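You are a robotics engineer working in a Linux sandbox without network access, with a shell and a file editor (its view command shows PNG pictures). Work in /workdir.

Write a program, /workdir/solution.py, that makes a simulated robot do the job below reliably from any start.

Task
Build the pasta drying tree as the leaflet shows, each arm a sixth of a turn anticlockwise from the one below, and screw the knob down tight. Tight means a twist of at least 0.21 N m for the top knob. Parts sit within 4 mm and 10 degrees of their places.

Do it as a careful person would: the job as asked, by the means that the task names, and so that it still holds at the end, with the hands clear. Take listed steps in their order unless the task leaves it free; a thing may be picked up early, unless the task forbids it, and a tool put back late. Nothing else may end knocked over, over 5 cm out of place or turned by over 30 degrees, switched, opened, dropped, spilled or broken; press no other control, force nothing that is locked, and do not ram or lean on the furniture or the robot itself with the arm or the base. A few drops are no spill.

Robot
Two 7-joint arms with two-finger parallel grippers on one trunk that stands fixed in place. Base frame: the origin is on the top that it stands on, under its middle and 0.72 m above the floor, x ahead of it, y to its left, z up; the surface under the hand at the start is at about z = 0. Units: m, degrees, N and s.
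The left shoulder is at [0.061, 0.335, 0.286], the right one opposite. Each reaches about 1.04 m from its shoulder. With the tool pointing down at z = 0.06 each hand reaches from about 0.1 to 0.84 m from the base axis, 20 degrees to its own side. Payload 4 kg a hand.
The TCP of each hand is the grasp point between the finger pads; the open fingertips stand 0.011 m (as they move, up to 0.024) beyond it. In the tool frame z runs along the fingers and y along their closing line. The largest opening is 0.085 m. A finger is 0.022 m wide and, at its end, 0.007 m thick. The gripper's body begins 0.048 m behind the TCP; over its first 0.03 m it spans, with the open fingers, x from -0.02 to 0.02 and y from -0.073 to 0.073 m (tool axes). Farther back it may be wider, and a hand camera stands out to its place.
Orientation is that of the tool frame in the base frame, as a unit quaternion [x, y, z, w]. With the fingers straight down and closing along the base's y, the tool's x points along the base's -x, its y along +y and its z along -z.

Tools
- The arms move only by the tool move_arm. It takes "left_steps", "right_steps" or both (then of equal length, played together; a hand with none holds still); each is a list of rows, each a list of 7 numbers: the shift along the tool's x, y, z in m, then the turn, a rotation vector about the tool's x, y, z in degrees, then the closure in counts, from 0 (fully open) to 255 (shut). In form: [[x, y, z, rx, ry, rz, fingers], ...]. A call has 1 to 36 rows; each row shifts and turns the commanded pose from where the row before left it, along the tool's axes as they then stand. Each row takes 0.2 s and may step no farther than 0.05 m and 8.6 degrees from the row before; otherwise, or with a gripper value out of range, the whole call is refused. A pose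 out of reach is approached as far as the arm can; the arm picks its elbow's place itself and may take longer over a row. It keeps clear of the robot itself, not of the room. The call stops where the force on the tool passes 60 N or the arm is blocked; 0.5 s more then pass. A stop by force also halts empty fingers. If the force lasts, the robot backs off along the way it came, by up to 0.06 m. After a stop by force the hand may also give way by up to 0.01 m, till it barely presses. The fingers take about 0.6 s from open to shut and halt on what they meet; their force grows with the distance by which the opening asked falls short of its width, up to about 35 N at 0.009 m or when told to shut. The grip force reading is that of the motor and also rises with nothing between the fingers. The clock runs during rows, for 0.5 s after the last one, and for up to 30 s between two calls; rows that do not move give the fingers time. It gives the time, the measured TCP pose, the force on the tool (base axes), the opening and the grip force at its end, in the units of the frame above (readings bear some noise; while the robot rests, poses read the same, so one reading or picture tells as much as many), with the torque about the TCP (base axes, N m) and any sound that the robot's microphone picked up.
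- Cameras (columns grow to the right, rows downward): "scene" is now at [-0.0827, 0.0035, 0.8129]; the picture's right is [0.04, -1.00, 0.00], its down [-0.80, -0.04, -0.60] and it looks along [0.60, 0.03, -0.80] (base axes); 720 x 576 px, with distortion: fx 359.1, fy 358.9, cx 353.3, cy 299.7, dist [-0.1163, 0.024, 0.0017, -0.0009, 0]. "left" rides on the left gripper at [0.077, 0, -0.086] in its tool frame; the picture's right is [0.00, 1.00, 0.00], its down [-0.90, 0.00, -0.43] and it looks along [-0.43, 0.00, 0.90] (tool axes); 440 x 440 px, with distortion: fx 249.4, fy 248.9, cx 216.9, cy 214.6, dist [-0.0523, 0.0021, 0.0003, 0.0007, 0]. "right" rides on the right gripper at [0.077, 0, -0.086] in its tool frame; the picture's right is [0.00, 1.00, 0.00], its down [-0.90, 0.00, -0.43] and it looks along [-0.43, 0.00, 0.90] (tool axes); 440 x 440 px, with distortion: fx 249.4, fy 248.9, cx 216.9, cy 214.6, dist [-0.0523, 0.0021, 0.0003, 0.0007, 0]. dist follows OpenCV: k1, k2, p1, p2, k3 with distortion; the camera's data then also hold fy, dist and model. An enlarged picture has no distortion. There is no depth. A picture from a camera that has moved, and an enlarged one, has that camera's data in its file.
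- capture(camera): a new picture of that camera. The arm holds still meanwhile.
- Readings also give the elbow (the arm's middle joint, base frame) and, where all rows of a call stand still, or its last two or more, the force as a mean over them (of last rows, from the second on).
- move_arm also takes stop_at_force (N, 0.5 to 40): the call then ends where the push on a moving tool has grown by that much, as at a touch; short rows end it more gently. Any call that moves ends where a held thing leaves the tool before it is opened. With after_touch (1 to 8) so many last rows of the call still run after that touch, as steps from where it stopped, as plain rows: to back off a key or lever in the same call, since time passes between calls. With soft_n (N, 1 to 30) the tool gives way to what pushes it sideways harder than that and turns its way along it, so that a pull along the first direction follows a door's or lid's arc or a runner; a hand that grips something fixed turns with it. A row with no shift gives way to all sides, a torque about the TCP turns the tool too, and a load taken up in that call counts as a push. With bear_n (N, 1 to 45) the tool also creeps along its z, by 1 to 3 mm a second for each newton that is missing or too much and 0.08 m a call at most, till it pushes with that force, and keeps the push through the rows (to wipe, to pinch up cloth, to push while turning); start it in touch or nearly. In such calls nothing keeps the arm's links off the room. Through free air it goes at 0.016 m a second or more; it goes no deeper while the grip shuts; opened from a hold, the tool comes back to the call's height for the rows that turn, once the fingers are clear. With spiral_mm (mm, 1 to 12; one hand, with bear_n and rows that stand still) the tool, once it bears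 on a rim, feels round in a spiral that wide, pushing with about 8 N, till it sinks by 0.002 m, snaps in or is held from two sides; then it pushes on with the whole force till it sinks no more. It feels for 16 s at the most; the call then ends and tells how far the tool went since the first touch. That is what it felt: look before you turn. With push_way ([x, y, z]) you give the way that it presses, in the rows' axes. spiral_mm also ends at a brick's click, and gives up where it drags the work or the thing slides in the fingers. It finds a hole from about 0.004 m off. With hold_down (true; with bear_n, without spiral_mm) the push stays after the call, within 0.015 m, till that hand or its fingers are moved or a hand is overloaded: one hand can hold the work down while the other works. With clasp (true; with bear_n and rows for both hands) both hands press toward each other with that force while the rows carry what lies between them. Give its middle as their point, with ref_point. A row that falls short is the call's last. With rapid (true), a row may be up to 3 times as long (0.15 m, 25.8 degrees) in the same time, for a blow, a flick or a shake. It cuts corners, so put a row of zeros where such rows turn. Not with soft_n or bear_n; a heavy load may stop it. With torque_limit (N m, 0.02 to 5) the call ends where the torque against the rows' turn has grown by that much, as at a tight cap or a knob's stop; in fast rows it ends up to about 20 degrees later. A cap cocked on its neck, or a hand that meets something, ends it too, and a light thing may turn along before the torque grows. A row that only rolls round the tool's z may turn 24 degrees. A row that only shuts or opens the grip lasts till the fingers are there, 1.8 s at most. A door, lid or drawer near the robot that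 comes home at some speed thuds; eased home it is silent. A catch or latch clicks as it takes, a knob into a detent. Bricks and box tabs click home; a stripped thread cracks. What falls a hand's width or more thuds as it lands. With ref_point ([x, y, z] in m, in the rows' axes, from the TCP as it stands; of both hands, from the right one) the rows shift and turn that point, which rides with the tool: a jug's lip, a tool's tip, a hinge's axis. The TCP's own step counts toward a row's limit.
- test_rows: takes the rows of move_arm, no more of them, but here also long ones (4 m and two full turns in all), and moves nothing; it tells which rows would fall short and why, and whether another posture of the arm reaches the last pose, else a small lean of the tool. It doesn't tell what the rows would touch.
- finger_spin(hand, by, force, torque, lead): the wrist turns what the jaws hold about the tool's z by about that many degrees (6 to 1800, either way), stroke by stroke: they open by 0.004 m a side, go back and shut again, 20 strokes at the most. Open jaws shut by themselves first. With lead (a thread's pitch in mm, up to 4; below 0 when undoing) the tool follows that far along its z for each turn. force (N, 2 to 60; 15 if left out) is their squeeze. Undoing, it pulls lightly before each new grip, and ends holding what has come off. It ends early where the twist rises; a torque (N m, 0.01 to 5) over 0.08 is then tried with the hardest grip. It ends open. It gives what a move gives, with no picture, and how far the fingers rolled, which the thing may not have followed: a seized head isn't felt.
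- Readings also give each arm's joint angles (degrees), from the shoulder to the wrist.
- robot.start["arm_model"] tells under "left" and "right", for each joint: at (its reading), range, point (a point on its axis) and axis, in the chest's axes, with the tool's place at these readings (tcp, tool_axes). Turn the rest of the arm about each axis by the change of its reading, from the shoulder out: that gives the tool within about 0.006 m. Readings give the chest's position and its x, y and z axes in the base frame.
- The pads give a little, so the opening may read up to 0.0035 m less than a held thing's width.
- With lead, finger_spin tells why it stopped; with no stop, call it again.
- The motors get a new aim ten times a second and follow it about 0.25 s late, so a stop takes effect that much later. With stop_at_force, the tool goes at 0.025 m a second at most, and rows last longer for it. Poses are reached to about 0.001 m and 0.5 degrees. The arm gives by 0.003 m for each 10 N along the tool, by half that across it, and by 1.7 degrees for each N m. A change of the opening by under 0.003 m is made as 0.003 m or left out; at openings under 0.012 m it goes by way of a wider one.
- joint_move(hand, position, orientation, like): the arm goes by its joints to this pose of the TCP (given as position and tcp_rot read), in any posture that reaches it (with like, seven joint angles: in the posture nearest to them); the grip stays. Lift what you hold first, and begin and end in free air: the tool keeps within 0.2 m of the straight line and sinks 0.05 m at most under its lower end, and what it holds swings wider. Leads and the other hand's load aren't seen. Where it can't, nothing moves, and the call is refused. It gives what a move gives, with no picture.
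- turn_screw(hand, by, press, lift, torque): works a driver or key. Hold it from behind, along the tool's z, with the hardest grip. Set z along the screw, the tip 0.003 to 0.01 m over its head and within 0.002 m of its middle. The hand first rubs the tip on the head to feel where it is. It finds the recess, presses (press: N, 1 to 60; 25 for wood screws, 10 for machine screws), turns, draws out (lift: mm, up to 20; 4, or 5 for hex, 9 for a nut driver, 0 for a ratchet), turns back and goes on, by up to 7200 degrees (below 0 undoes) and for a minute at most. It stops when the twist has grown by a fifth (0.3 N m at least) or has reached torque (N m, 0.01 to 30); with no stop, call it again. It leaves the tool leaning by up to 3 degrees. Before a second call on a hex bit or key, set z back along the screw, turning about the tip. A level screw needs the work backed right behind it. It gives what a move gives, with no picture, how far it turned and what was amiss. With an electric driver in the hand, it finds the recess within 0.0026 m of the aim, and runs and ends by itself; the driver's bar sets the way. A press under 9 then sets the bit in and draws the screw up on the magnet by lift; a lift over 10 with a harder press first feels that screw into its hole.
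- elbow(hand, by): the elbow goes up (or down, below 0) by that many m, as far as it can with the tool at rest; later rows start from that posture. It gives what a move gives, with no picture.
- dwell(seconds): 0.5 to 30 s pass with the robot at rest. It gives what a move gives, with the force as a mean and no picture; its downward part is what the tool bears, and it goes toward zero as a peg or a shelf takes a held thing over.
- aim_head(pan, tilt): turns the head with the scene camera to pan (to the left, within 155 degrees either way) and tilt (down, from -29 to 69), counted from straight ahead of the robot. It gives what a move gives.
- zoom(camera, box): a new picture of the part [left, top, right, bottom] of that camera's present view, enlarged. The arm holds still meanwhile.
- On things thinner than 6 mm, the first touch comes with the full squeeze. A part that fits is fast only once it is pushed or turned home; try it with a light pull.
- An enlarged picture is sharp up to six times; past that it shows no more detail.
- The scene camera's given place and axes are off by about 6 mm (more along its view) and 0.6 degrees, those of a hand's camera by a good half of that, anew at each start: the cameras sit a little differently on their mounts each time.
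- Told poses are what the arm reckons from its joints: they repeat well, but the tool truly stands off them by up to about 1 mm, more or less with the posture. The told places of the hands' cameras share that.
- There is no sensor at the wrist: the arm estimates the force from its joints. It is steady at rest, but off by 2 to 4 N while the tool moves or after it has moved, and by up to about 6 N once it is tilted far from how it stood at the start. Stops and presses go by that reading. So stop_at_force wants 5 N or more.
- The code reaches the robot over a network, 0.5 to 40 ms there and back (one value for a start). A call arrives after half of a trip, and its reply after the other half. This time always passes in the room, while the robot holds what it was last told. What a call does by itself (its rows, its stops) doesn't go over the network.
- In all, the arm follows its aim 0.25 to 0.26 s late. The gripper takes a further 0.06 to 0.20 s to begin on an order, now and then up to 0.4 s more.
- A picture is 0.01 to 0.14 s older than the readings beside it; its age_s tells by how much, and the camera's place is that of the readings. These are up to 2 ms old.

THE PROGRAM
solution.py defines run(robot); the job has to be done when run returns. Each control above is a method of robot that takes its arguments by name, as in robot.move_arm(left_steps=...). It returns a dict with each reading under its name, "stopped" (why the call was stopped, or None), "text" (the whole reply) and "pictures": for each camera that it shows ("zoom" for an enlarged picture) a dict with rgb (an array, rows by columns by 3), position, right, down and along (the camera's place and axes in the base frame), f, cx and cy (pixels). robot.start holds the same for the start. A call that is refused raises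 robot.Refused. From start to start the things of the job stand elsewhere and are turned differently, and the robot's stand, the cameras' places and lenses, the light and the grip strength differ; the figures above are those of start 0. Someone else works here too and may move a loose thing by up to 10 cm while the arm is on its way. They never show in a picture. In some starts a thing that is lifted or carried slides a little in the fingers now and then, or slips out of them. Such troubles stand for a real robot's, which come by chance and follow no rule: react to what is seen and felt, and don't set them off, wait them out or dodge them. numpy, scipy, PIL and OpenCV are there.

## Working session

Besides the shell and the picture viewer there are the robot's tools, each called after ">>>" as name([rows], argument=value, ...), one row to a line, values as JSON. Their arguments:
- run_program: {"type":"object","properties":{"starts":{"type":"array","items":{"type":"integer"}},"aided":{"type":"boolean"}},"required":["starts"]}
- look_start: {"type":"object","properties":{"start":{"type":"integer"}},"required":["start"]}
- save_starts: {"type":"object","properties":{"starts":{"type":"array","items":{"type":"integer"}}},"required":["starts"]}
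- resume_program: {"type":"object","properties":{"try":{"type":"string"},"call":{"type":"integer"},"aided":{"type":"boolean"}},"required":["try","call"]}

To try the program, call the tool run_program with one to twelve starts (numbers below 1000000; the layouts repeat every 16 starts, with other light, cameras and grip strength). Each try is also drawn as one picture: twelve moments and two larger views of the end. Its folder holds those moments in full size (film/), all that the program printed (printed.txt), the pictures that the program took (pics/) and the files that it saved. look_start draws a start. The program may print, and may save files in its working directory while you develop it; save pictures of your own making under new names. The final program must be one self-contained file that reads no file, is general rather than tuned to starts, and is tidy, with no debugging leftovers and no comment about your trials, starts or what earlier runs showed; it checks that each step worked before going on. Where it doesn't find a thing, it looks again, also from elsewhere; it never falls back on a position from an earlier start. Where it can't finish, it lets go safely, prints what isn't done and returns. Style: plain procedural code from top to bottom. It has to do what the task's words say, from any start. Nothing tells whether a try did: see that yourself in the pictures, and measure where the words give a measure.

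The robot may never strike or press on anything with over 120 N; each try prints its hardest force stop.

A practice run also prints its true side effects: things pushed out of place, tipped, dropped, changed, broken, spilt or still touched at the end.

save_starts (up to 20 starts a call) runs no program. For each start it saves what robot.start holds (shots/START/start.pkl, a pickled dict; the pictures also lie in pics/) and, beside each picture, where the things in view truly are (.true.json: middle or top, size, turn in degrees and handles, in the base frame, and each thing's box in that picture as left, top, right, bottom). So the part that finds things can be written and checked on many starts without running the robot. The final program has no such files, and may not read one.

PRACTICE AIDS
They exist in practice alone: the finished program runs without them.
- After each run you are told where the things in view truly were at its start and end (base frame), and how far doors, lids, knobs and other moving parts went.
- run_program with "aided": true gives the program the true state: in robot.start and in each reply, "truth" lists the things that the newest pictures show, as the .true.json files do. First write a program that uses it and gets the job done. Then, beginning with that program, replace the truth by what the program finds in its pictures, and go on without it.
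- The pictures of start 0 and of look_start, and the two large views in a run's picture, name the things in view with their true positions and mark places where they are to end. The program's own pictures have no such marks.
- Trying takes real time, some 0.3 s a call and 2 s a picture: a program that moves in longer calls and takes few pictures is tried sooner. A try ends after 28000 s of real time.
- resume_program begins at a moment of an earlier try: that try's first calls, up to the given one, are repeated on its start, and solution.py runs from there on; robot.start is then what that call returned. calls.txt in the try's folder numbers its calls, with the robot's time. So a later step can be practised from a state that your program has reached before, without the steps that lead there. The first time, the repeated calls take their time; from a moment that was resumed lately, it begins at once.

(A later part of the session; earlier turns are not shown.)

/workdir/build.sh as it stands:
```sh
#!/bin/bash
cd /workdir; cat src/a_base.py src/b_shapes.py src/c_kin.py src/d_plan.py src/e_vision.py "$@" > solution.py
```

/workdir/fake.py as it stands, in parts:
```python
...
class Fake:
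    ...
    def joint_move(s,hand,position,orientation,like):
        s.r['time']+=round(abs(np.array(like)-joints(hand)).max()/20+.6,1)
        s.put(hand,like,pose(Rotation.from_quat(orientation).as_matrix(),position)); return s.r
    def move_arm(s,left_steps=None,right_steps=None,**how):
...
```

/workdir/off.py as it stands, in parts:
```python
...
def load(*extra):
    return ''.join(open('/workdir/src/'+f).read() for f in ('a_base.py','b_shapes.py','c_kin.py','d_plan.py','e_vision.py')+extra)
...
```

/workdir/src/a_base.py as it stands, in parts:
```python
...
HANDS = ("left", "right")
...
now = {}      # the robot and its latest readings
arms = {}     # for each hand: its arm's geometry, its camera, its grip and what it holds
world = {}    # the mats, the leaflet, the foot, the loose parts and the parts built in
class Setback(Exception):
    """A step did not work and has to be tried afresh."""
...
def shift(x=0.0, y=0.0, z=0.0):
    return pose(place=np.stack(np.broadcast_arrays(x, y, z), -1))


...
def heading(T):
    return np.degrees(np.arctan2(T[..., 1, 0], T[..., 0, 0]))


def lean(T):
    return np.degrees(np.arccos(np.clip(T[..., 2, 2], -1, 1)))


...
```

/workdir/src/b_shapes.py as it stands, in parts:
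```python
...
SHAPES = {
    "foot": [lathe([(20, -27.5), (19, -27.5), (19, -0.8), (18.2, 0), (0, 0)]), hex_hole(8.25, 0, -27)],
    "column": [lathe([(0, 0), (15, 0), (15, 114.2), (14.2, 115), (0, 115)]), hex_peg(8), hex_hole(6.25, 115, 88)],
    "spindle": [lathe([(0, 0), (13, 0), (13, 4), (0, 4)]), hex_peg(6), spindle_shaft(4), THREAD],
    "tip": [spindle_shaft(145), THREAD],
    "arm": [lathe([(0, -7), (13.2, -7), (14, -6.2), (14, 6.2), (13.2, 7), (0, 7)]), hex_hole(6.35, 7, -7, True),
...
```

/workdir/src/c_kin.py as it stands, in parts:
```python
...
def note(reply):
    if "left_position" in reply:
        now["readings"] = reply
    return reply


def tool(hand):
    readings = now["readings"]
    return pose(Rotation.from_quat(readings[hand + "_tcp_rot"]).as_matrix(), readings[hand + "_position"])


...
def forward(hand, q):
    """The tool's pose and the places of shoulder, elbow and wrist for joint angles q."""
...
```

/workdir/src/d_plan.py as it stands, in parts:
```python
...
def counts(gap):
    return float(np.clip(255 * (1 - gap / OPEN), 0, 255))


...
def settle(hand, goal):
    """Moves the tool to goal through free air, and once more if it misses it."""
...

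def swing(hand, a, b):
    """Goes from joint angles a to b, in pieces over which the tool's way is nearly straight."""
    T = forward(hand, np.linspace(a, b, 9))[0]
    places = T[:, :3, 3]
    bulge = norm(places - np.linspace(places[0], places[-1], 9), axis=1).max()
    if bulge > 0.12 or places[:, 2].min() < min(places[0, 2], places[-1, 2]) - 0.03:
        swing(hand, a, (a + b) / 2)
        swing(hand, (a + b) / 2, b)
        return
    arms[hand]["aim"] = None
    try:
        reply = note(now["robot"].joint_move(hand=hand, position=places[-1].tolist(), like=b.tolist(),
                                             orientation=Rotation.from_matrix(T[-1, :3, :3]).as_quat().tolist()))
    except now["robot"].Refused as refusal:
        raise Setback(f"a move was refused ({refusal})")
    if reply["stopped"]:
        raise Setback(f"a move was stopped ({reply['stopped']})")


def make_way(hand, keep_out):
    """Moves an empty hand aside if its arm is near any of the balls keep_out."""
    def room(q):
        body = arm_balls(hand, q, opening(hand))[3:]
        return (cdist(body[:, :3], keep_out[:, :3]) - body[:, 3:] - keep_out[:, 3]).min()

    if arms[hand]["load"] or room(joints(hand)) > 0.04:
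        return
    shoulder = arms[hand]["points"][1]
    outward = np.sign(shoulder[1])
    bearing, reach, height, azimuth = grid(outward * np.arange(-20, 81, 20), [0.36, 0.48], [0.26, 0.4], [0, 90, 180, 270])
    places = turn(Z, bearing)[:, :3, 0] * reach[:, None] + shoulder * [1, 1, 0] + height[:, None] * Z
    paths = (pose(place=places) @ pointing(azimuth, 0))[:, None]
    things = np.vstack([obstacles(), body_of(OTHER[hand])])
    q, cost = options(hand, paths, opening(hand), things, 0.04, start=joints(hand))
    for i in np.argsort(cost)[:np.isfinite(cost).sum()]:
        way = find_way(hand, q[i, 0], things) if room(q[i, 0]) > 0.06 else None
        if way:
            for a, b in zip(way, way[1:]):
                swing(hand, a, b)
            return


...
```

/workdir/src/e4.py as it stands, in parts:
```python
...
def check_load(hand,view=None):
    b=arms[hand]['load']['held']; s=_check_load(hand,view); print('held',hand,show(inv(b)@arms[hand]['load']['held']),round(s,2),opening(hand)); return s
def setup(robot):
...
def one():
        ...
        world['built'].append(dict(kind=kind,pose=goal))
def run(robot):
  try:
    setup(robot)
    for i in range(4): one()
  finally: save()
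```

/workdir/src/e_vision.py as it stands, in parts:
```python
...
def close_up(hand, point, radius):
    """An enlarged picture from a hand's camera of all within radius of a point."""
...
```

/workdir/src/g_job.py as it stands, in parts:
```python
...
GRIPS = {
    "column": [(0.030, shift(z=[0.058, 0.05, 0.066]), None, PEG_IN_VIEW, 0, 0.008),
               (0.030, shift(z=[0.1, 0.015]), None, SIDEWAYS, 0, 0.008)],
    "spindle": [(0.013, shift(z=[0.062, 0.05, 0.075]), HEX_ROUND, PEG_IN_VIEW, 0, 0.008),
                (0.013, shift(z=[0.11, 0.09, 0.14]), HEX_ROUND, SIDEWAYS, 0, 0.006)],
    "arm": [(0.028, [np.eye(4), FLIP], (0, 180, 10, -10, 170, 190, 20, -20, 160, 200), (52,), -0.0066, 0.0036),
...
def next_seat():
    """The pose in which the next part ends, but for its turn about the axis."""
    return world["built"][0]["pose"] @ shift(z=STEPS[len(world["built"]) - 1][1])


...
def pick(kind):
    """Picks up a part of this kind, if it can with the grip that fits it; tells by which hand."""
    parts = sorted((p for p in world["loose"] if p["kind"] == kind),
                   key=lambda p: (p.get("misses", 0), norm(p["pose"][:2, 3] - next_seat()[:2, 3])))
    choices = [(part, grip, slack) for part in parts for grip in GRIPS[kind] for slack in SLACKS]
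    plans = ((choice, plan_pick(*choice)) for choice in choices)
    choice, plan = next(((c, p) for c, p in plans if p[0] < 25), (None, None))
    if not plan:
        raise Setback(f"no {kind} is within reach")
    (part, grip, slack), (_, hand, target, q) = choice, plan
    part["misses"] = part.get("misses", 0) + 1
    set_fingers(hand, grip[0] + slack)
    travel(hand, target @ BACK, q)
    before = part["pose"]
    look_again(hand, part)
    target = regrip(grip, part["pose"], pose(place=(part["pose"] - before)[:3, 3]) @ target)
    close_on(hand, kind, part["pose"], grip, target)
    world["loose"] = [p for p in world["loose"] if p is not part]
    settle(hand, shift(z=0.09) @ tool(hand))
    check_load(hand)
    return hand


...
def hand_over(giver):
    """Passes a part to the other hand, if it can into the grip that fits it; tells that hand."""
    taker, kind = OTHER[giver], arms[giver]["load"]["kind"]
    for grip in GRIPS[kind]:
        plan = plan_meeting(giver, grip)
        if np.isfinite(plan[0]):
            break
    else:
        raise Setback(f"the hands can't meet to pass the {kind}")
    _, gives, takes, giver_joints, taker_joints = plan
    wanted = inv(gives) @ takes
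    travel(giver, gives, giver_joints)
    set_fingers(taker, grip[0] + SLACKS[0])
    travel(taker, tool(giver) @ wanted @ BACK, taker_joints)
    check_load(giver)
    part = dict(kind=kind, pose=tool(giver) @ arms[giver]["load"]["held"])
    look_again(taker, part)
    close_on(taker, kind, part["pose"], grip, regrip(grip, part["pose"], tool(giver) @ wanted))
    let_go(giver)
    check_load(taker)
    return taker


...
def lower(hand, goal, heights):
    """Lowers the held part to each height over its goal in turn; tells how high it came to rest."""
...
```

```bash
cd /workdir && python - <<'E'
s=open('src/d_plan.py').read()
a=s.index('def swing(hand'); b=s.index('def make_way(hand')
s=s[:a]+'''def swing(hand, a, b):
    """Goes from joint angles a to b, in pieces so short that the robot's own way is the one planned."""
    T = forward(hand, np.linspace(a, b, 9))[0]
    places = T[:, :3, 3]
    bulge = norm(places - np.linspace(places[0], places[-1], 9), axis=1).max()
    sinking = min(places[0, 2], places[-1, 2]) - places[:, 2].min()
    tipping = np.degrees(norm(np.diff(T[:, 2, :3], axis=0), axis=1).sum())
    if bulge < 0.06 and sinking < 0.03 and tipping < (50 if arms[hand]["load"] else 100):
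        arms[hand]["aim"] = None
        try:
            reply = note(now["robot"].joint_move(hand=hand, position=places[-1].tolist(), like=b.tolist(),
                                                 orientation=Rotation.from_matrix(T[-1, :3, :3]).as_quat().tolist()))
        except now["robot"].Refused as refusal:
            if abs(b - a).max() < 10:
                raise Setback(f"a move was refused ({refusal})")
        else:
            if reply["stopped"]:
                raise Setback(f"a move was stopped ({reply['stopped']})")
            return
    swing(hand, a, (a + b) / 2)
    swing(hand, (a + b) / 2, b)


'''+s[b:]
open('src/d_plan.py','w').write(s)
s=open('src/g_job.py').read()
s=s.replace('''    settle(hand, shift(z=0.09) @ tool(hand))
    check_load(hand)
''','''    settle(hand, shift(z=0.09) @ tool(hand))
    if grip is GRIPS[kind][0]:
        check_load(hand)
''')
s=s.replace('''    check_load(giver)
''','')
open('src/g_job.py','w').write(s)
E
cat > src/dev.py <<'E'
# ======== development aids
import pickle, time, copy, os
np.set_printoptions(precision=4, suppress=True, linewidth=200, legacy='1.25')
LOG = []; STATES = {}; CALLS = []
class Proxy:
    def __init__(s, robot, first=0):
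        s.robot = robot; s.start = robot.start; s.Refused = robot.Refused; now['calls'] = first
    def __getattr__(s, name):
        def call(**k):
            STATES[now['calls']] = pickle.dumps((world, arms, s.start if not STATES else None))
            try: r = getattr(s.robot, name)(**k)
            except s.Refused as e:
                print('   refused', name, e); CALLS.append((None, name, k, str(e))); raise
            now['calls'] += 1
            if r.get('truth'): now['truth'] = r['truth']
            CALLS.append((now['calls'], name, k, {a: b for a, b in r.items() if a != 'pictures'}))
            if r.get('sound') or 'sound' in r['text'].lower(): print('   SOUND', now['calls'], [l for l in r['text'].split('\n') if 'sound' in l.lower()])
            return r
        return call
def resume(robot):
    """Restores the state of an earlier try if this run was resumed from one."""
    if robot.start['time'] < 0.2 or not os.path.exists('/workdir/resume.txt'): return None
    run, call = open('/workdir/resume.txt').read().split()
    S = pickle.load(open(f'/workdir/runs/{run}/states.pkl', 'rb'))
    w, a, _ = pickle.loads(S[int(call)]); world.update(w); arms.update(a)
    p = Proxy(robot, int(call)); p.start = pickle.loads(S[min(S)])[2]
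    now['robot'] = p; note(robot.start)
    if 'readings' not in now: now['readings'] = p.move_arm(left_steps=[[0] * 6 + [counts(arms['left']['asked'])]])
    return p
_zoom = zoom
def zoom(camera, box):
    v = _zoom(camera, box); v['id'] = len(LOG)
    LOG.append({k: v[k] for k in ('rgb', 'hand', 'told', 'pose', 'f', 'centre', 'hands')}); LOG[-1].update(fits=[], time=now['readings']['time'], truth=now.get('truth'), call=now.get('calls'))
    return v
def kind_of(shape):
    return next((k for k, s in SHAPES.items() if s is shape), None)
_search = search
def search(views, shape, guesses, radius, give, tries=4):
    T, s = _search(views, shape, guesses, radius, give, tries)
    for v in views:
        if 'id' in v: LOG[v['id']]['fits'].append(dict(kind=kind_of(shape), T=T, score=s, guesses=guesses, radius=radius, give=give, views=[w.get('id') for w in views]))
    return T, s
def say(hand, tag=''):
    r = now['readings']
    extra = [l for l in r['text'].split('\n') if l and not l.startswith(('left_', 'right_', 'chest', 'head', 'time', 'left joints', 'right joints'))]
    print(f"  [{now.get('calls')}] {r['time']}", tag, hand, r[hand + '_position'], 'F', r[hand + '_force'], 'M', r[hand + '_torque'], 'gap', r[hand + '_finger_gap'], r['stopped'] or '', extra or '')
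def show(T):
    return '%s lean %.1f head %.1f' % ((T[:3, 3] * 1000).round(1), lean(T), heading(T))
def save():
    pickle.dump(LOG, open('log.pkl', 'wb')); pickle.dump(STATES, open('states.pkl', 'wb')); pickle.dump(CALLS, open('calls.pkl', 'wb'))
E
python - <<'E'
s=open('/workdir/src/e4.py').read()
a=s.index('def run(robot)')
s=s[:a]+'''def run(robot):
  try:
    setup(Proxy(robot,71))
    for i in range(12): one()
    h=[h for h in HANDS if arms[h]['load']][0]
    for i in range(4):
        note(now['robot'].finger_spin(hand=h,by=1080,force=15,torque=0.25,lead=1)); say(h,'spin')
        close_up(h,next_seat()[:3,3],0.04)
        if now['readings']['stopped']: break
  finally: save()
'''
open('/workdir/src/e4.py','w').write(s)
E
./build.sh src/g_job.py src/dev.py src/e4.py
```

```text
(no output)
```

>>> resume_program(try="008_start0", call=71, aided=true)

```text
start 0: the program ran to its end; ended at 793 s after 332 calls; force stops 0; side effects: none; picture: runs/013_start0/film.png
truly, at the start (base frame, m): pasta tree foot middle [0.594, 0.147, 0.027], turned 100.0 degrees; wooden column middle [0.504, 0.311, 0.023], turned 90.0 degrees; hex spindle middle [0.5, 0.38, 0.022], turned 90.0 degrees; drying arm middle [0.599, -0.334, 0.007], turned 1.0 degrees; spacer ring middle [0.623, 0.541, 0.012], turned -74.0 degrees; drying arm middle [0.515, -0.255, 0.015], turned -3.0 degrees; spacer ring middle [0.564, 0.53, 0.015], turned 104.0 degrees; drying arm middle [0.551, -0.214, 0.015], turned 177.0 degrees; spacer ring middle [0.621, 0.424, 0.015], turned 35.0 degrees; drying arm middle [0.52, -0.169, 0.015], turned -3.0 degrees; spacer ring middle [0.374, 0.413, 0.015], turned 180.0 degrees; drying arm middle [0.556, -0.128, 0.015], turned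 177.0 degrees; spacer ring middle [0.544, 0.467, 0.015], turned -136.0 degrees; drying arm middle [0.525, -0.083, 0.015], turned -3.0 degrees; top knob middle [0.627, 0.487, 0.027], turned 71.0 degrees; pasta tree leaflet middle [0.207, 0.01, 0.133], turned 103.0 degrees
truly, at the end (base frame, m): pasta tree foot middle [0.594, 0.147, 0.027], turned 100.0 degrees; wooden column middle [0.594, 0.147, 0.098], turned -144.0 degrees; hex spindle middle [0.594, 0.147, 0.243], turned -141.0 degrees; drying arm middle [0.534, 0.105, 0.319], turned -145.0 degrees; spacer ring middle [0.593, 0.147, 0.305], turned -154.0 degrees; drying arm middle [0.528, 0.18, 0.291], turned 153.0 degrees; spacer ring middle [0.593, 0.147, 0.277], turned 53.0 degrees; drying arm middle [0.587, 0.22, 0.263], turned 95.0 degrees; spacer ring middle [0.594, 0.147, 0.193], turned 10.0 degrees; drying arm middle [0.652, 0.191, 0.235], turned 37.0 degrees; spacer ring middle [0.593, 0.148, 0.249], turned 90.0 degrees; drying arm middle [0.661, 0.12, 0.207], turned -22.0 degrees; spacer ring middle [0.594, 0.147, 0.221], turned -164.0 degrees; drying arm middle [0.606, 0.076, 0.179], turned -80.0 degrees; top knob middle [0.594, 0.147, 0.345], turned 13.0 degrees; spindle board middle [0.501, 0.405, 0.012], turned 90.0 degrees
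6.2 picked left [0.624, 0.5385, 0.1245] F [-0.6, -0.1, -0.7] M [-0.09, -0.25, -0.23] gap 0.0232  
held left [-0.1  0.3  0.3] lean 1.8 head -1.7 0.54 0.0232
  [326] 488.3 rest -0.8 left [0.5833, 0.1441, 0.3239] F [-2.1, 2.3, 1.4] M [0.05, -0.59, -0.04] gap 0.0232  
aim [0.3 0.3 0. ] lean 0.0 head 0.1
placed [0.9 0.5 0.7] lean 4.2 head -9.7 0.65 cpu 1.0 calls 329
look arm [0.1 0.  0.9] lean 0.5 head -0.8 0.73
  [336] 499.6 picked right [0.5265, -0.3344, 0.1237] F [-0.5, 0.4, -0.8] M [0.01, -0.04, -0.16] gap 0.0275  
look arm [ 0.3  0.7 -0.4] lean 0.5 head 0.6 0.81
held left [-0.2 -0.2  0.1] lean 0.5 head -0.2 0.99 0.0099
  [348] 523.5 took left [0.6708, -0.1496, 0.2687] F [-1.4, 0.8, -1.0] M [-0.06, -0.4, 0.05] gap 0.0099  
look arm [-0.2  0.2 -1.5] lean 0.5 head 0.5 0.8
held right [-0.2  0.6  0.5] lean 0.2 head -0.4 0.74 0.0272
  [366] 555.3 took right [0.5797, -0.3082, 0.2111] F [-0.2, 1.6, -0.4] M [-0.03, -0.14, -0.43] gap 0.0272  
held right [0.5 0.2 0.2] lean 0.4 head 0.2 0.72 0.0272
  [376] 574.7 rest 0.9 right [0.5893, 0.1367, 0.3382] F [-1.6, 3.1, 3.5] M [-0.55, -0.22, -0.53] gap 0.0272  
aim [-0.4  0.5  0. ] lean 0.0 head -0.3
placed [0.  0.7 3.3] lean 5.1 head -1.2 0.72 cpu 7.2 calls 379
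look knob [-0.1 -0.6 -0.5] lean 0.3 head 3.4 0.85
held left [-0.1 -0.1 -0.3] lean 0.3 head 3.7 0.77 0.0317
  [387] 586.1 picked left [0.6272, 0.4865, 0.1327] F [-1.0, 0.1, -2.1] M [0.2, -0.13, -0.03] gap 0.0317  
held left [ 0.  -0.1  0.3] lean 0.1 head 0.2 0.85 0.0317
  [397] 602.8 rest 4.7 left [0.5942, 0.1468, 0.3655] F [-0.7, 0.5, -0.8] M [-0.09, -0.06, 0.06] gap 0.0317 stopped in row 2 (left hand): the force on the tool changed by as much as was asked; the commanded pose now lies on the row's line, as far along as the tool got ["stopped in row 2 (left hand): the force on the tool changed by as much as was asked; the commanded pose now lies on the row's line, as far along as the tool got"]
aim [ 0.5 -0.2  0. ] lean 0.0 head 14.8
  [398] 665.5 spin left [0.5945, 0.1487, 0.3638] F [-0.7, -1.3, -1.8] M [0.1, -0.19, 0.0] gap 0.0456  ['fingers rolled: 860.0', 'strokes: 6']
  [400] 724.9 spin left [0.5946, 0.1479, 0.3625] F [0.6, -0.6, -1.9] M [0.12, -0.03, 0.05] gap 0.0456  ['fingers rolled: 720.0', 'strokes: 5']
  [402] 793.3 spin left [0.5939, 0.1504, 0.3628] F [-0.1, 0.0, -1.7] M [0.0, -0.23, 0.07] gap 0.0456 the twist at the wrist rose to the torque asked for ['fingers rolled: 673.0', 'strokes: 6', 'stopped: the twist at the wrist rose to the torque asked for']
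```

```bash
cd /workdir; cut -c1-330 runs/013_start0/printed.txt
```

```text
look arm [ 0.3 -0.2  1. ] lean 0.3 head -0.6 0.78
held right [-0.2 -0.6 -0.6] lean 0.7 head -0.7 0.76 0.0272
  [79] 86.0 picked right [0.4637, -0.0842, 0.1247] F [0.2, 1.1, -0.5] M [0.26, 0.08, -0.26] gap 0.0272  
held right [-0.  -0.2  0.1] lean 0.3 head -0.2 0.79 0.0272
  [87] 106.4 rest 0.5 right [0.5914, 0.1338, 0.1983] F [0.3, 3.0, 2.6] M [-0.33, 0.09, -0.28] gap 0.0272  
aim [0.8 0.1 0. ] lean 0.0 head -0.1
placed [0.8 0.  1.2] lean 4.3 head -0.4 0.58 cpu 0.9 calls 90
look ring [-0.4 -0.2 -0.9] lean 0.3 head -5.0 0.8
held left [-0.1  0.3 -0.5] lean 2.4 head 6.9 0.6 0.0232
  [103] 129.2 picked left [0.6134, 0.4136, 0.122] F [-1.6, 0.3, -0.8] M [0.01, -0.42, -0.24] gap 0.0232  
held left [ 0.1  0.3 -0.8] lean 1.2 head 2.6 0.59 0.0232
  [111] 147.3 rest -2.2 left [0.5834, 0.1368, 0.2094] F [-0.7, 1.9, 2.5] M [-0.11, -0.19, -0.02] gap 0.0232  
aim [ 0.5 -0.7  0. ] lean 0.0 head 0.3
placed [ 1.1 -0.9  0.5] lean 4.5 head -0.7 0.65 cpu 0.8 calls 114
look arm [0.9 1.6 1.5] lean 0.5 head -0.7 0.86
  [122] 161.6 picked right [0.5285, -0.1266, 0.1282] F [1.4, 1.8, -1.1] M [-0.16, 0.27, -0.12] gap 0.0099  
look arm [-1.2 -0.7 -0.6] lean 0.6 head -0.0 0.85
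held left [-0.6  0.5 -0.4] lean 0.3 head 0.9 0.81 0.0272
  [137] 189.8 took left [0.4856, -0.2203, 0.3004] F [-1.5, 0.6, 0.0] M [-0.25, -0.16, 0.27] gap 0.0272  
held left [ 0.1 -0.1 -0.5] lean 0.3 head 0.1 0.8 0.0272
  [144] 206.2 rest -0.8 left [0.5825, 0.146, 0.2248] F [-1.6, 2.1, 3.2] M [-0.17, -0.35, 0.17] gap 0.0272  
aim [ 0.4 -0.6  0. ] lean 0.0 head 0.1
placed [ 1.4 -1.3  1.5] lean 3.0 head -0.7 0.43 cpu 1.6 calls 147
look ring [ 0.1  0.1 -0.2] lean 0.2 head 14.9 0.78
held left [ 0.7  2.4 -1.6] lean 2.6 head -0.5 0.67 0.0232
  [162] 230.5 picked left [0.5408, 0.455, 0.1228] F [-0.5, 0.1, -0.8] M [0.09, -0.1, -0.23] gap 0.0232  
held left [ 0.3 -0.2  0.1] lean 0.3 head 1.7 0.62 0.0232
  [170] 248.0 rest -1.3 left [0.5858, 0.1334, 0.2386] F [-1.2, 1.0, 1.3] M [0.02, -0.47, -0.06] gap 0.0232  
aim [ 4.4 -2.7  0. ] lean 0.0 head 0.5
placed [ 2.4 -1.7  1.1] lean 6.2 head -1.9 0.66 cpu 1.1 calls 173
look arm [-0.3  0.5  1.4] lean 0.3 head -0.7 0.74
  [180] 259.1 picked right [0.5468, -0.1706, 0.1273] F [0.4, 1.2, -1.3] M [-0.2, 0.12, -0.13] gap 0.0099  
look arm [-0.   0.5 -0.9] lean 0.3 head -0.1 0.76
held left [ 0.2  0.2 -0.6] lean 0.3 head 0.1 0.77 0.0275
  [193] 278.4 took left [0.5839, -0.1338, 0.186] F [-1.2, 0.0, -1.2] M [-0.02, -0.27, 0.35] gap 0.0275  
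held left [-0.4  0.  -0.3] lean 0.1 head 0.1 0.75 0.0275
  [200] 296.8 rest -1.1 left [0.5863, 0.1382, 0.2526] F [-2.9, 2.0, 2.1] M [-0.04, -0.55, -0.19] gap 0.0275  
aim [-0.3 -4.9  0. ] lean 0.0 head 0.1
placed [ 1.1 -2.4  1.1] lean 5.6 head -0.2 0.53 cpu 1.2 calls 203
look ring [-0.2  0.1 -0.2] lean 0.1 head 3.5 0.78
held left [ 0.2 -0.2 -0.7] lean 1.7 head -4.0 0.68 0.0232
  [212] 311.4 picked left [0.3762, 0.4011, 0.1224] F [-1.7, -1.0, -1.4] M [0.1, -0.21, -0.36] gap 0.0232  
held left [-0.2  0.2 -1.4] lean 1.7 head 5.1 0.6 0.0232
  [220] 326.8 rest -1.0 left [0.5868, 0.1387, 0.2682] F [-1.7, 1.3, 1.4] M [-0.03, -0.34, -0.08] gap 0.0232  
aim [4.5 3.2 0. ] lean 0.0 head -7.4
placed [2.1 2.6 1.1] lean 5.6 head -1.8 0.66 cpu 1.0 calls 223
look arm [-0.4 -0.   0.5] lean 0.1 head -0.3 0.78
held left [-0.2  0.7 -0.5] lean 0.5 head 0.0 0.75 0.0275
  [231] 337.8 picked left [0.612, -0.2152, 0.1245] F [-1.3, 1.9, -1.7] M [-0.11, -0.59, -0.08] gap 0.0275  
held left [ 0.2  0.  -0.1] lean 0.3 head 0.4 0.75 0.0275
  [237] 352.8 rest 0.1 left [0.6002, 0.1565, 0.2836] F [-2.0, 0.6, 2.6] M [-0.18, -0.28, 0.43] gap 0.0272  
aim [-3.  -5.5  0. ] lean 0.0 head 0.1
placed [-0.1 -1.   1.4] lean 4.1 head -0.3 0.6 cpu 0.6 calls 240
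look ring [ 0.3  0.  -0.1] lean 0.3 head 0.8 0.8
held left [ 0.3 -1.2 -1.8] lean 1.8 head 2.5 0.64 0.0232
  [250] 367.1 picked left [0.5579, 0.5411, 0.1222] F [-1.8, 0.3, -1.4] M [-0.23, -0.36, 0.34] gap 0.0232  
held left [ 0.1  0.2 -0.2] lean 0.6 head 13.9 0.58 0.0232
  [256] 376.3 rest -1.4 left [0.5975, 0.1619, 0.2946] F [-2.2, 1.0, 1.5] M [-0.44, -0.33, 0.55] gap 0.0232  
aim [1.2 0.7 0. ] lean 0.0 head 0.6
placed [0.1 0.4 0.8] lean 4.2 head 4.7 0.67 cpu 0.6 calls 259
look arm [-0.5  0.7  1.2] lean 0.2 head -0.7 0.75
  [267] 387.3 picked right [0.5419, -0.2574, 0.1265] F [0.0, 1.3, -0.5] M [-0.2, 0.09, -0.25] gap 0.0099  
look arm [ 0.7 -0.6 -1.3] lean 0.3 head 0.2 0.79
held left [ 0.1 -0.   0.4] lean 0.3 head -0.3 0.72 0.0272
  [294] 437.0 took left [0.4699, 0.2129, 0.1416] F [-1.2, 1.9, -0.2] M [-0.11, -0.17, 0.29] gap 0.0272  
held left [0.2 0.5 0. ] lean 0.1 head -1.2 0.76 0.0272
  [306] 459.6 rest -0.3 left [0.5849, 0.1548, 0.3092] F [-1.0, 1.1, 2.8] M [-0.28, -0.52, 0.21] gap 0.0272  
aim [-0.5 -0.1  0. ] lean 0.0 head -0.1
placed [-0.5 -0.   2. ] lean 4.3 head -0.7 0.56 cpu 2.9 calls 309
look ring [ 0.7 -0.7 -0.5] lean 1.5 head -1.6 0.81
held left [ 0.3 -1.5 -1.8] lean 1.9 head 3.4 0.57 0.0232
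  [319] 476.2 picked left [0.624, 0.5385, 0.1245] F [-0.6, -0.1, -0.7] M [-0.09, -0.25, -0.23] gap 0.0232  
held left [-0.1  0.3  0.3] lean 1.8 head -1.7 0.54 0.0232
  [326] 488.3 rest -0.8 left [0.5833, 0.1441, 0.3239] F [-2.1, 2.3, 1.4] M [0.05, -0.59, -0.04] gap 0.0232  
aim [0.3 0.3 0. ] lean 0.0 head 0.1
placed [0.9 0.5 0.7] lean 4.2 head -9.7 0.65 cpu 1.0 calls 329
look arm [0.1 0.  0.9] lean 0.5 head -0.8 0.73
  [336] 499.6 picked right [0.5265, -0.3344, 0.1237] F [-0.5, 0.4, -0.8] M [0.01, -0.04, -0.16] gap 0.0275  
look arm [ 0.3  0.7 -0.4] lean 0.5 head 0.6 0.81
held left [-0.2 -0.2  0.1] lean 0.5 head -0.2 0.99 0.0099
  [348] 523.5 took left [0.6708, -0.1496, 0.2687] F [-1.4, 0.8, -1.0] M [-0.06, -0.4, 0.05] gap 0.0099  
look arm [-0.2  0.2 -1.5] lean 0.5 head 0.5 0.8
held right [-0.2  0.6  0.5] lean 0.2 head -0.4 0.74 0.0272
  [366] 555.3 took right [0.5797, -0.3082, 0.2111] F [-0.2, 1.6, -0.4] M [-0.03, -0.14, -0.43] gap 0.0272  
held right [0.5 0.2 0.2] lean 0.4 head 0.2 0.72 0.0272
  [376] 574.7 rest 0.9 right [0.5893, 0.1367, 0.3382] F [-1.6, 3.1, 3.5] M [-0.55, -0.22, -0.53] gap 0.0272  
aim [-0.4  0.5  0. ] lean 0.0 head -0.3
placed [0.  0.7 3.3] lean 5.1 head -1.2 0.72 cpu 7.2 calls 379
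look knob [-0.1 -0.6 -0.5] lean 0.3 head 3.4 0.85
held left [-0.1 -0.1 -0.3] lean 0.3 head 3.7 0.77 0.0317
  [387] 586.1 picked left [0.6272, 0.4865, 0.1327] F [-1.0, 0.1, -2.1] M [0.2, -0.13, -0.03] gap 0.0317  
held left [ 0.  -0.1  0.3] lean 0.1 head 0.2 0.85 0.0317
  [397] 602.8 rest 4.7 left [0.5942, 0.1468, 0.3655] F [-0.7, 0.5, -0.8] M [-0.09, -0.06, 0.06] gap 0.0317 stopped in row 2 (left hand): the force on the tool changed by as much as was asked; the commanded pose now lies on the row's line, as far along as the tool got ["stopped in row 2 (left hand): the force on the tool changed 
aim [ 0.5 -0.2  0. ] lean 0.0 head 14.8
  [398] 665.5 spin left [0.5945, 0.1487, 0.3638] F [-0.7, -1.3, -1.8] M [0.1, -0.19, 0.0] gap 0.0456  ['fingers rolled: 860.0', 'strokes: 6']
  [400] 724.9 spin left [0.5946, 0.1479, 0.3625] F [0.6, -0.6, -1.9] M [0.12, -0.03, 0.05] gap 0.0456  ['fingers rolled: 720.0', 'strokes: 5']
  [402] 793.3 spin left [0.5939, 0.1504, 0.3628] F [-0.1, 0.0, -1.7] M [0.0, -0.23, 0.07] gap 0.0456 the twist at the wrist rose to the torque asked for ['fingers rolled: 673.0', 'strokes: 6', 'stopped: the twist at the wrist rose to the torque asked for']
```

View /workdir/runs/013_start0/film.png

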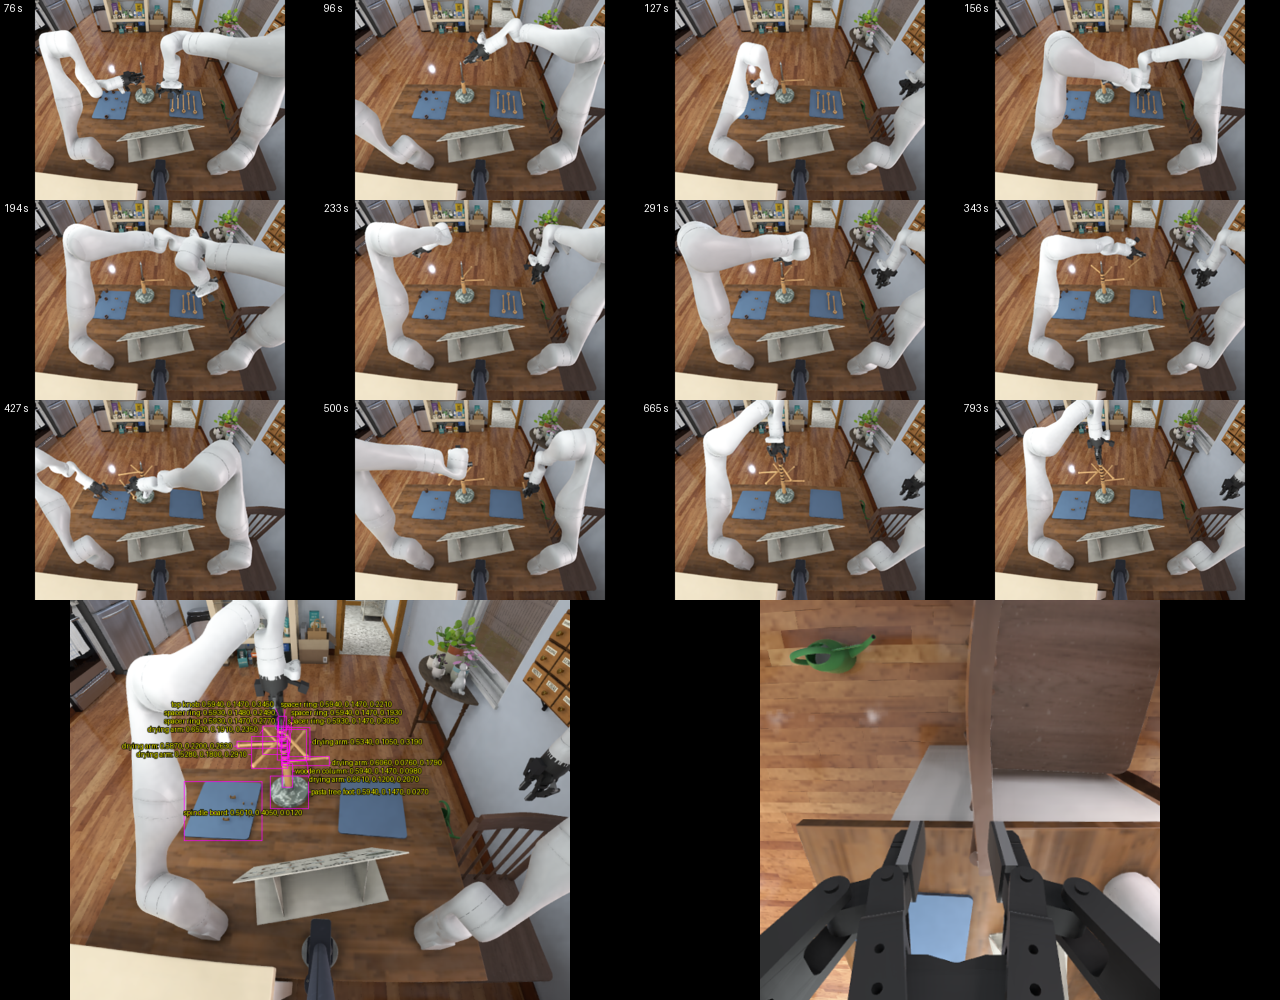

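```bash
cd /workdir && python - <<'E'
import pickle
C=pickle.load(open('runs/013_start0/calls.pkl','rb'))
print(C[-2][3]['text']); print([ (t['name'],{k:v for k,v in t.items() if k not in('name','box')}) for t in C[-1][3]['truth']][-4:])
E
python lv.py runs/013_start0 5 0.65 -20 -19 -18 -17 -16 -15 -14 -13 -12 -11 -10 -9 -8 -7 -6 -5 -4 -3 -2 -1; ls runs/013_start0 runs/013_start0/film
```

```text
time: 793.3
left_position: [0.5939, 0.1504, 0.3628]
left_tcp_rot: [0.727, -0.687, 0.001, 0.004]
left_force: [-0.1, 0.0, -1.7]
left_mean force: [-0.12, -0.18, -1.61]
left_torque: [0.0, -0.23, 0.07]
left_finger_gap: 0.0456
left_grip_force: 0.0
left_joint angles: [12.8, 37.9, -14.4, 43.3, 8.4, 99.6, 63.9]
left_elbow: [0.312, 0.2781, 0.6192]
right_position: [0.4246, -0.6387, 0.2632]
right_tcp_rot: [-0.706, 0.708, -0.002, 0.0]
right_force: [1.4, -0.2, -0.1]
right_mean force: [1.36, -0.19, -0.13]
right_torque: [0.02, 0.3, -0.3]
right_finger_gap: 0.0365
right_grip_force: 0.1
right_joint angles: [-56.1, 27.0, -24.6, 82.1, 11.4, 73.1, -59.5]
right_elbow: [0.1602, -0.4899, 0.6621]
chest position: [-0.0001, 0.0001, 0.2857]
chest axes: [[1.0, 0.0, 0.0], [0.0, 1.0, 0.0], [0.0, 0.0, 1.0]]
head pan, tilt: [2.5, 53.3]
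fingers rolled: 673.0
strokes: 6
stopped: the twist at the wrist rose to the torque asked for
[('spacer ring', {'centre': [0.594, 0.147, 0.221], 'size': [0.025, 0.025, 0.014], 'yaw': -164.0, 'tilt': 0, 'foot_top_z': [0.214, 0.228]}), ('drying arm', {'centre': [0.606, 0.076, 0.179], 'size': [0.174, 0.028, 0.014], 'yaw': -80.0, 'tilt': 0, 'foot_top_z': [0.172, 0.186]}), ('top knob', {'centre': [0.594, 0.147, 0.345], 'size': [0.032, 0.032, 0.038], 'yaw': 13.0, 'tilt': 0, 'foot_top_z': [0.326, 0.364]}), ('spindle board', {'centre': [0.501, 0.405, 0.012], 'size': [0.26, 0.28, 0.024], 'yaw': 90.0, 'tilt': 0, 'foot_top_z': [0.0, 0.024]})]
runs/013_start0:
calls.pkl
calls.txt
film
film.png
log.pkl
pics
printed.txt
solution.py
states.pkl

runs/013_start0/film:
00_76s.png
01_96s.png
02_127s.png
03_156s.png
04_194s.png
05_233s.png
06_291s.png
07_343s.png
08_427s.png
09_500s.png
10_665s.png
11_793s.png
```

View /workdir/tmp/a.png

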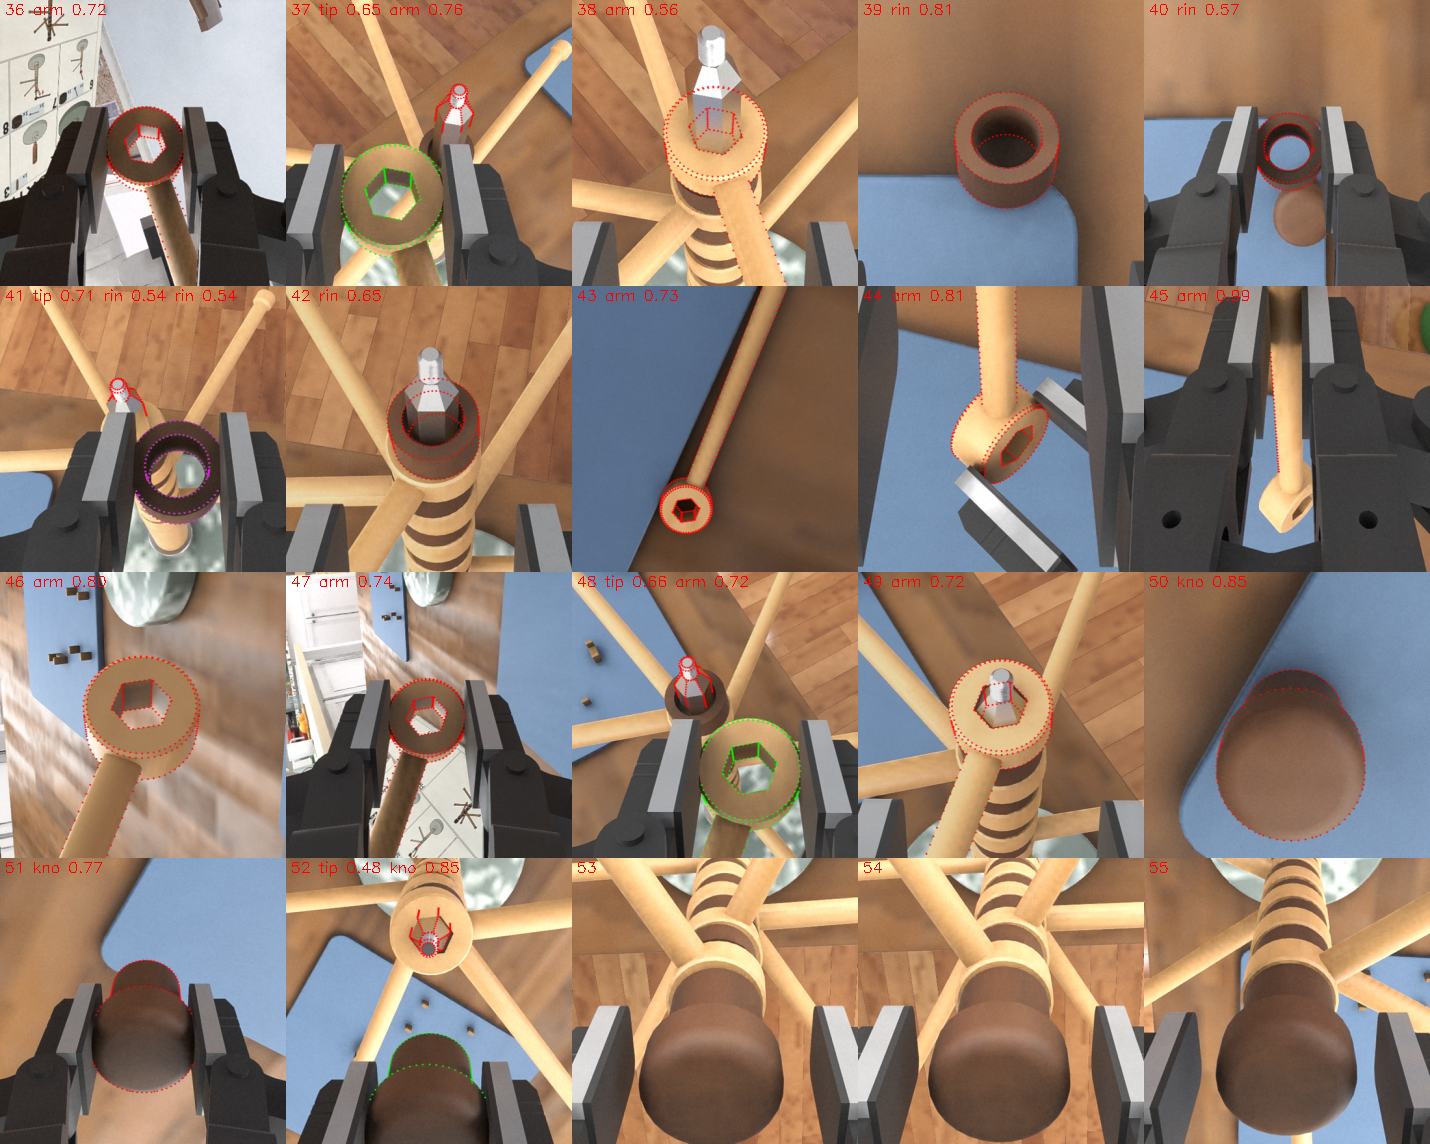

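```bash
cd /workdir && cat > src/e6.py <<'E'
def yaws():
    t=now['robot'].capture(camera='scene')['truth']
    return [(x['name'].split()[-1],x['yaw'],x['centre'][2]) for x in t if x['name'].split()[-1] in('knob','spindle','column','foot')],[x['yaw'] for x in t if x['name']=='drying arm']
def run(robot):
  try:
    p=resume(robot); h='left'; print(yaws())
    for tq in (0.15,0.21,0.25,0.3,0.35,0.42,0.5,0.65,0.8):
        note(p.finger_spin(hand=h,by=120,force=15,torque=tq,lead=1)); say(h,'spin %.2f'%tq); print(yaws())
  finally: save()
E
echo "013_start0 402" > resume.txt; ./build.sh src/g_job.py src/dev.py src/e6.py
```

```text
(no output)
```

>>> resume_program(try="013_start0", call=402, aided=true)

```text
start 0: the program ran to its end; ended at 954 s after 19 calls; force stops 0; side effects: none; picture: runs/014_start0/film.png
truly, at the start (base frame, m): pasta tree foot middle [0.594, 0.147, 0.027], turned 100.0 degrees; wooden column middle [0.504, 0.311, 0.023], turned 90.0 degrees; hex spindle middle [0.5, 0.38, 0.022], turned 90.0 degrees; drying arm middle [0.599, -0.334, 0.007], turned 1.0 degrees; spacer ring middle [0.623, 0.541, 0.012], turned -74.0 degrees; drying arm middle [0.515, -0.255, 0.015], turned -3.0 degrees; spacer ring middle [0.564, 0.53, 0.015], turned 104.0 degrees; drying arm middle [0.551, -0.214, 0.015], turned 177.0 degrees; spacer ring middle [0.621, 0.424, 0.015], turned 35.0 degrees; drying arm middle [0.52, -0.169, 0.015], turned -3.0 degrees; spacer ring middle [0.374, 0.413, 0.015], turned 180.0 degrees; drying arm middle [0.556, -0.128, 0.015], turned 177.0 degrees; spacer ring middle [0.544, 0.467, 0.015], turned -136.0 degrees; drying arm middle [0.525, -0.083, 0.015], turned -3.0 degrees; top knob middle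 [0.627, 0.487, 0.027], turned 71.0 degrees; pasta tree leaflet middle [0.207, 0.01, 0.133], turned 103.0 degrees
truly, at the end (base frame, m): pasta tree foot middle [0.594, 0.147, 0.027], turned 100.0 degrees; wooden column middle [0.594, 0.147, 0.098], turned -136.0 degrees; hex spindle middle [0.594, 0.147, 0.243], turned -11.0 degrees; drying arm middle [0.664, 0.127, 0.319], turned -16.0 degrees; spacer ring middle [0.594, 0.147, 0.305], turned -26.0 degrees; drying arm middle [0.609, 0.076, 0.291], turned -78.0 degrees; spacer ring middle [0.594, 0.147, 0.277], turned -178.0 degrees; drying arm middle [0.541, 0.097, 0.263], turned -136.0 degrees; spacer ring middle [0.594, 0.148, 0.193], turned 140.0 degrees; drying arm middle [0.523, 0.165, 0.235], turned 166.0 degrees; spacer ring middle [0.593, 0.147, 0.249], turned -141.0 degrees; drying arm middle [0.572, 0.217, 0.207], turned 107.0 degrees; spacer ring middle [0.594, 0.148, 0.221], turned -35.0 degrees; drying arm middle [0.641, 0.203, 0.179], turned 50.0 degrees; top knob middle [0.594, 0.147, 0.344], turned 126.0 degrees
0, 0.243), ('knob', 8.0, 0.345)], [-146.0, 152.0, 93.0, 35.0, -24.0, -82.0])
  [408] 830.4 spin 0.25 left [0.5941, 0.1492, 0.363] F [-0.5, -0.8, -2.2] M [0.15, -0.23, 0.08] gap 0.0456 the twist at the wrist rose to the torque asked for ['fingers rolled: 19.0', 'strokes: 2', 'stopped: the twist at the wrist rose to the torque asked for']
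([('foot', 100.0, 0.027), ('column', -144.0, 0.098), ('spindle', -142.0, 0.243), ('knob', 6.0, 0.345)], [-146.0, 152.0, 93.0, 35.0, -24.0, -81.0])
  [410] 843.4 spin 0.30 left [0.5941, 0.1488, 0.3629] F [-0.9, -0.4, -0.9] M [-0.1, -0.1, -0.02] gap 0.0456 the twist at the wrist rose to the torque asked for ['fingers rolled: 23.0', 'strokes: 2', 'stopped: the twist at the wrist rose to the torque asked for']
([('foot', 100.0, 0.027), ('column', -138.0, 0.098), ('spindle', -133.0, 0.243), ('knob', 13.0, 0.345)], [-137.0, 161.0, 103.0, 44.0, -14.0, -72.0])
  [412] 865.0 spin 0.35 left [0.5945, 0.1487, 0.3633] F [-1.5, -0.1, -1.7] M [-0.03, -0.25, 0.08] gap 0.0461 the twist at the wrist rose to the torque asked for ['fingers rolled: 49.0', 'strokes: 2', 'stopped: the twist at the wrist rose to the torque asked for']
([('foot', 100.0, 0.027), ('column', -136.0, 0.098), ('spindle', -130.0, 0.243), ('knob', 14.0, 0.345)], [-135.0, 163.0, 105.0, 47.0, -12.0, -70.0])
  [414] 883.5 spin 0.42 left [0.5938, 0.1475, 0.3643] F [-0.6, -1.2, -2.1] M [0.05, -0.1, 0.09] gap 0.0456  ['fingers rolled: 120.0', 'strokes: 3']
([('foot', 100.0, 0.027), ('column', -136.0, 0.098), ('spindle', 164.0, 0.243), ('knob', -55.0, 0.345)], [159.0, 97.0, 39.0, -19.0, -78.0, -136.0])
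  [416] 907.4 spin 0.50 left [0.5941, 0.147, 0.3649] F [-0.2, -0.3, -1.7] M [-0.05, -0.18, 0.02] gap 0.0467  ['fingers rolled: 120.0', 'strokes: 2']
([('foot', 100.0, 0.027), ('column', -144.0, 0.098), ('spindle', 30.0, 0.243), ('knob', 170.0, 0.345)], [25.0, -37.0, -95.0, -153.0, 148.0, 91.0])
  [418] 931.4 spin 0.65 left [0.5948, 0.1471, 0.3649] F [-0.9, -0.6, -1.7] M [-0.07, -0.2, 0.08] gap 0.0461  ['fingers rolled: 120.0', 'strokes: 2']
([('foot', 100.0, 0.027), ('column', -136.0, 0.098), ('spindle', -11.0, 0.243), ('knob', 127.0, 0.345)], [-16.0, -78.0, -136.0, 166.0, 108.0, 50.0])
  [420] 953.9 spin 0.80 left [0.5951, 0.1466, 0.3652] F [-1.3, -0.3, -1.7] M [0.01, -0.18, -0.08] gap 0.0461  ['fingers rolled: 120.0', 'strokes: 2']
([('foot', 100.0, 0.027), ('column', -136.0, 0.098), ('spindle', -11.0, 0.243), ('knob', 126.0, 0.344)], [-16.0, -78.0, -136.0, 166.0, 107.0, 50.0])
```

```bash
cd /workdir; cut -c1-330 runs/014_start0/printed.txt
```

```text
([('foot', 100.0, 0.027), ('column', -144.0, 0.098), ('spindle', -141.0, 0.243), ('knob', 13.0, 0.345)], [-145.0, 153.0, 95.0, 37.0, -22.0, -80.0])
  [404] 805.5 spin 0.15 left [0.5939, 0.1503, 0.3625] F [-1.0, 0.3, -1.5] M [-0.2, -0.28, 0.03] gap 0.0456 the twist at the wrist rose to the torque asked for ['fingers rolled: 12.0', 'strokes: 2', 'stopped: the twist at the wrist rose to the torque asked for']
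([('foot', 100.0, 0.027), ('column', -144.0, 0.098), ('spindle', -147.0, 0.243), ('knob', 5.0, 0.345)], [-151.0, 147.0, 89.0, 31.0, -28.0, -86.0])
  [406] 817.8 spin 0.21 left [0.5946, 0.1498, 0.3629] F [-1.6, 0.1, -0.6] M [-0.14, -0.27, -0.02] gap 0.0456 the twist at the wrist rose to the torque asked for ['fingers rolled: 9.0', 'strokes: 2', 'stopped: the twist at the wrist rose to the torque asked for']
([('foot', 100.0, 0.027), ('column', -144.0, 0.098), ('spindle', -142.0, 0.243), ('knob', 8.0, 0.345)], [-146.0, 152.0, 93.0, 35.0, -24.0, -82.0])
  [408] 830.4 spin 0.25 left [0.5941, 0.1492, 0.363] F [-0.5, -0.8, -2.2] M [0.15, -0.23, 0.08] gap 0.0456 the twist at the wrist rose to the torque asked for ['fingers rolled: 19.0', 'strokes: 2', 'stopped: the twist at the wrist rose to the torque asked for']
([('foot', 100.0, 0.027), ('column', -144.0, 0.098), ('spindle', -142.0, 0.243), ('knob', 6.0, 0.345)], [-146.0, 152.0, 93.0, 35.0, -24.0, -81.0])
  [410] 843.4 spin 0.30 left [0.5941, 0.1488, 0.3629] F [-0.9, -0.4, -0.9] M [-0.1, -0.1, -0.02] gap 0.0456 the twist at the wrist rose to the torque asked for ['fingers rolled: 23.0', 'strokes: 2', 'stopped: the twist at the wrist rose to the torque asked for']
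([('foot', 100.0, 0.027), ('column', -138.0, 0.098), ('spindle', -133.0, 0.243), ('knob', 13.0, 0.345)], [-137.0, 161.0, 103.0, 44.0, -14.0, -72.0])
  [412] 865.0 spin 0.35 left [0.5945, 0.1487, 0.3633] F [-1.5, -0.1, -1.7] M [-0.03, -0.25, 0.08] gap 0.0461 the twist at the wrist rose to the torque asked for ['fingers rolled: 49.0', 'strokes: 2', 'stopped: the twist at the wrist rose to the torque asked for']
([('foot', 100.0, 0.027), ('column', -136.0, 0.098), ('spindle', -130.0, 0.243), ('knob', 14.0, 0.345)], [-135.0, 163.0, 105.0, 47.0, -12.0, -70.0])
  [414] 883.5 spin 0.42 left [0.5938, 0.1475, 0.3643] F [-0.6, -1.2, -2.1] M [0.05, -0.1, 0.09] gap 0.0456  ['fingers rolled: 120.0', 'strokes: 3']
([('foot', 100.0, 0.027), ('column', -136.0, 0.098), ('spindle', 164.0, 0.243), ('knob', -55.0, 0.345)], [159.0, 97.0, 39.0, -19.0, -78.0, -136.0])
  [416] 907.4 spin 0.50 left [0.5941, 0.147, 0.3649] F [-0.2, -0.3, -1.7] M [-0.05, -0.18, 0.02] gap 0.0467  ['fingers rolled: 120.0', 'strokes: 2']
([('foot', 100.0, 0.027), ('column', -144.0, 0.098), ('spindle', 30.0, 0.243), ('knob', 170.0, 0.345)], [25.0, -37.0, -95.0, -153.0, 148.0, 91.0])
  [418] 931.4 spin 0.65 left [0.5948, 0.1471, 0.3649] F [-0.9, -0.6, -1.7] M [-0.07, -0.2, 0.08] gap 0.0461  ['fingers rolled: 120.0', 'strokes: 2']
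([('foot', 100.0, 0.027), ('column', -136.0, 0.098), ('spindle', -11.0, 0.243), ('knob', 127.0, 0.345)], [-16.0, -78.0, -136.0, 166.0, 108.0, 50.0])
  [420] 953.9 spin 0.80 left [0.5951, 0.1466, 0.3652] F [-1.3, -0.3, -1.7] M [0.01, -0.18, -0.08] gap 0.0461  ['fingers rolled: 120.0', 'strokes: 2']
([('foot', 100.0, 0.027), ('column', -136.0, 0.098), ('spindle', -11.0, 0.243), ('knob', 126.0, 0.344)], [-16.0, -78.0, -136.0, 166.0, 107.0, 50.0])
```

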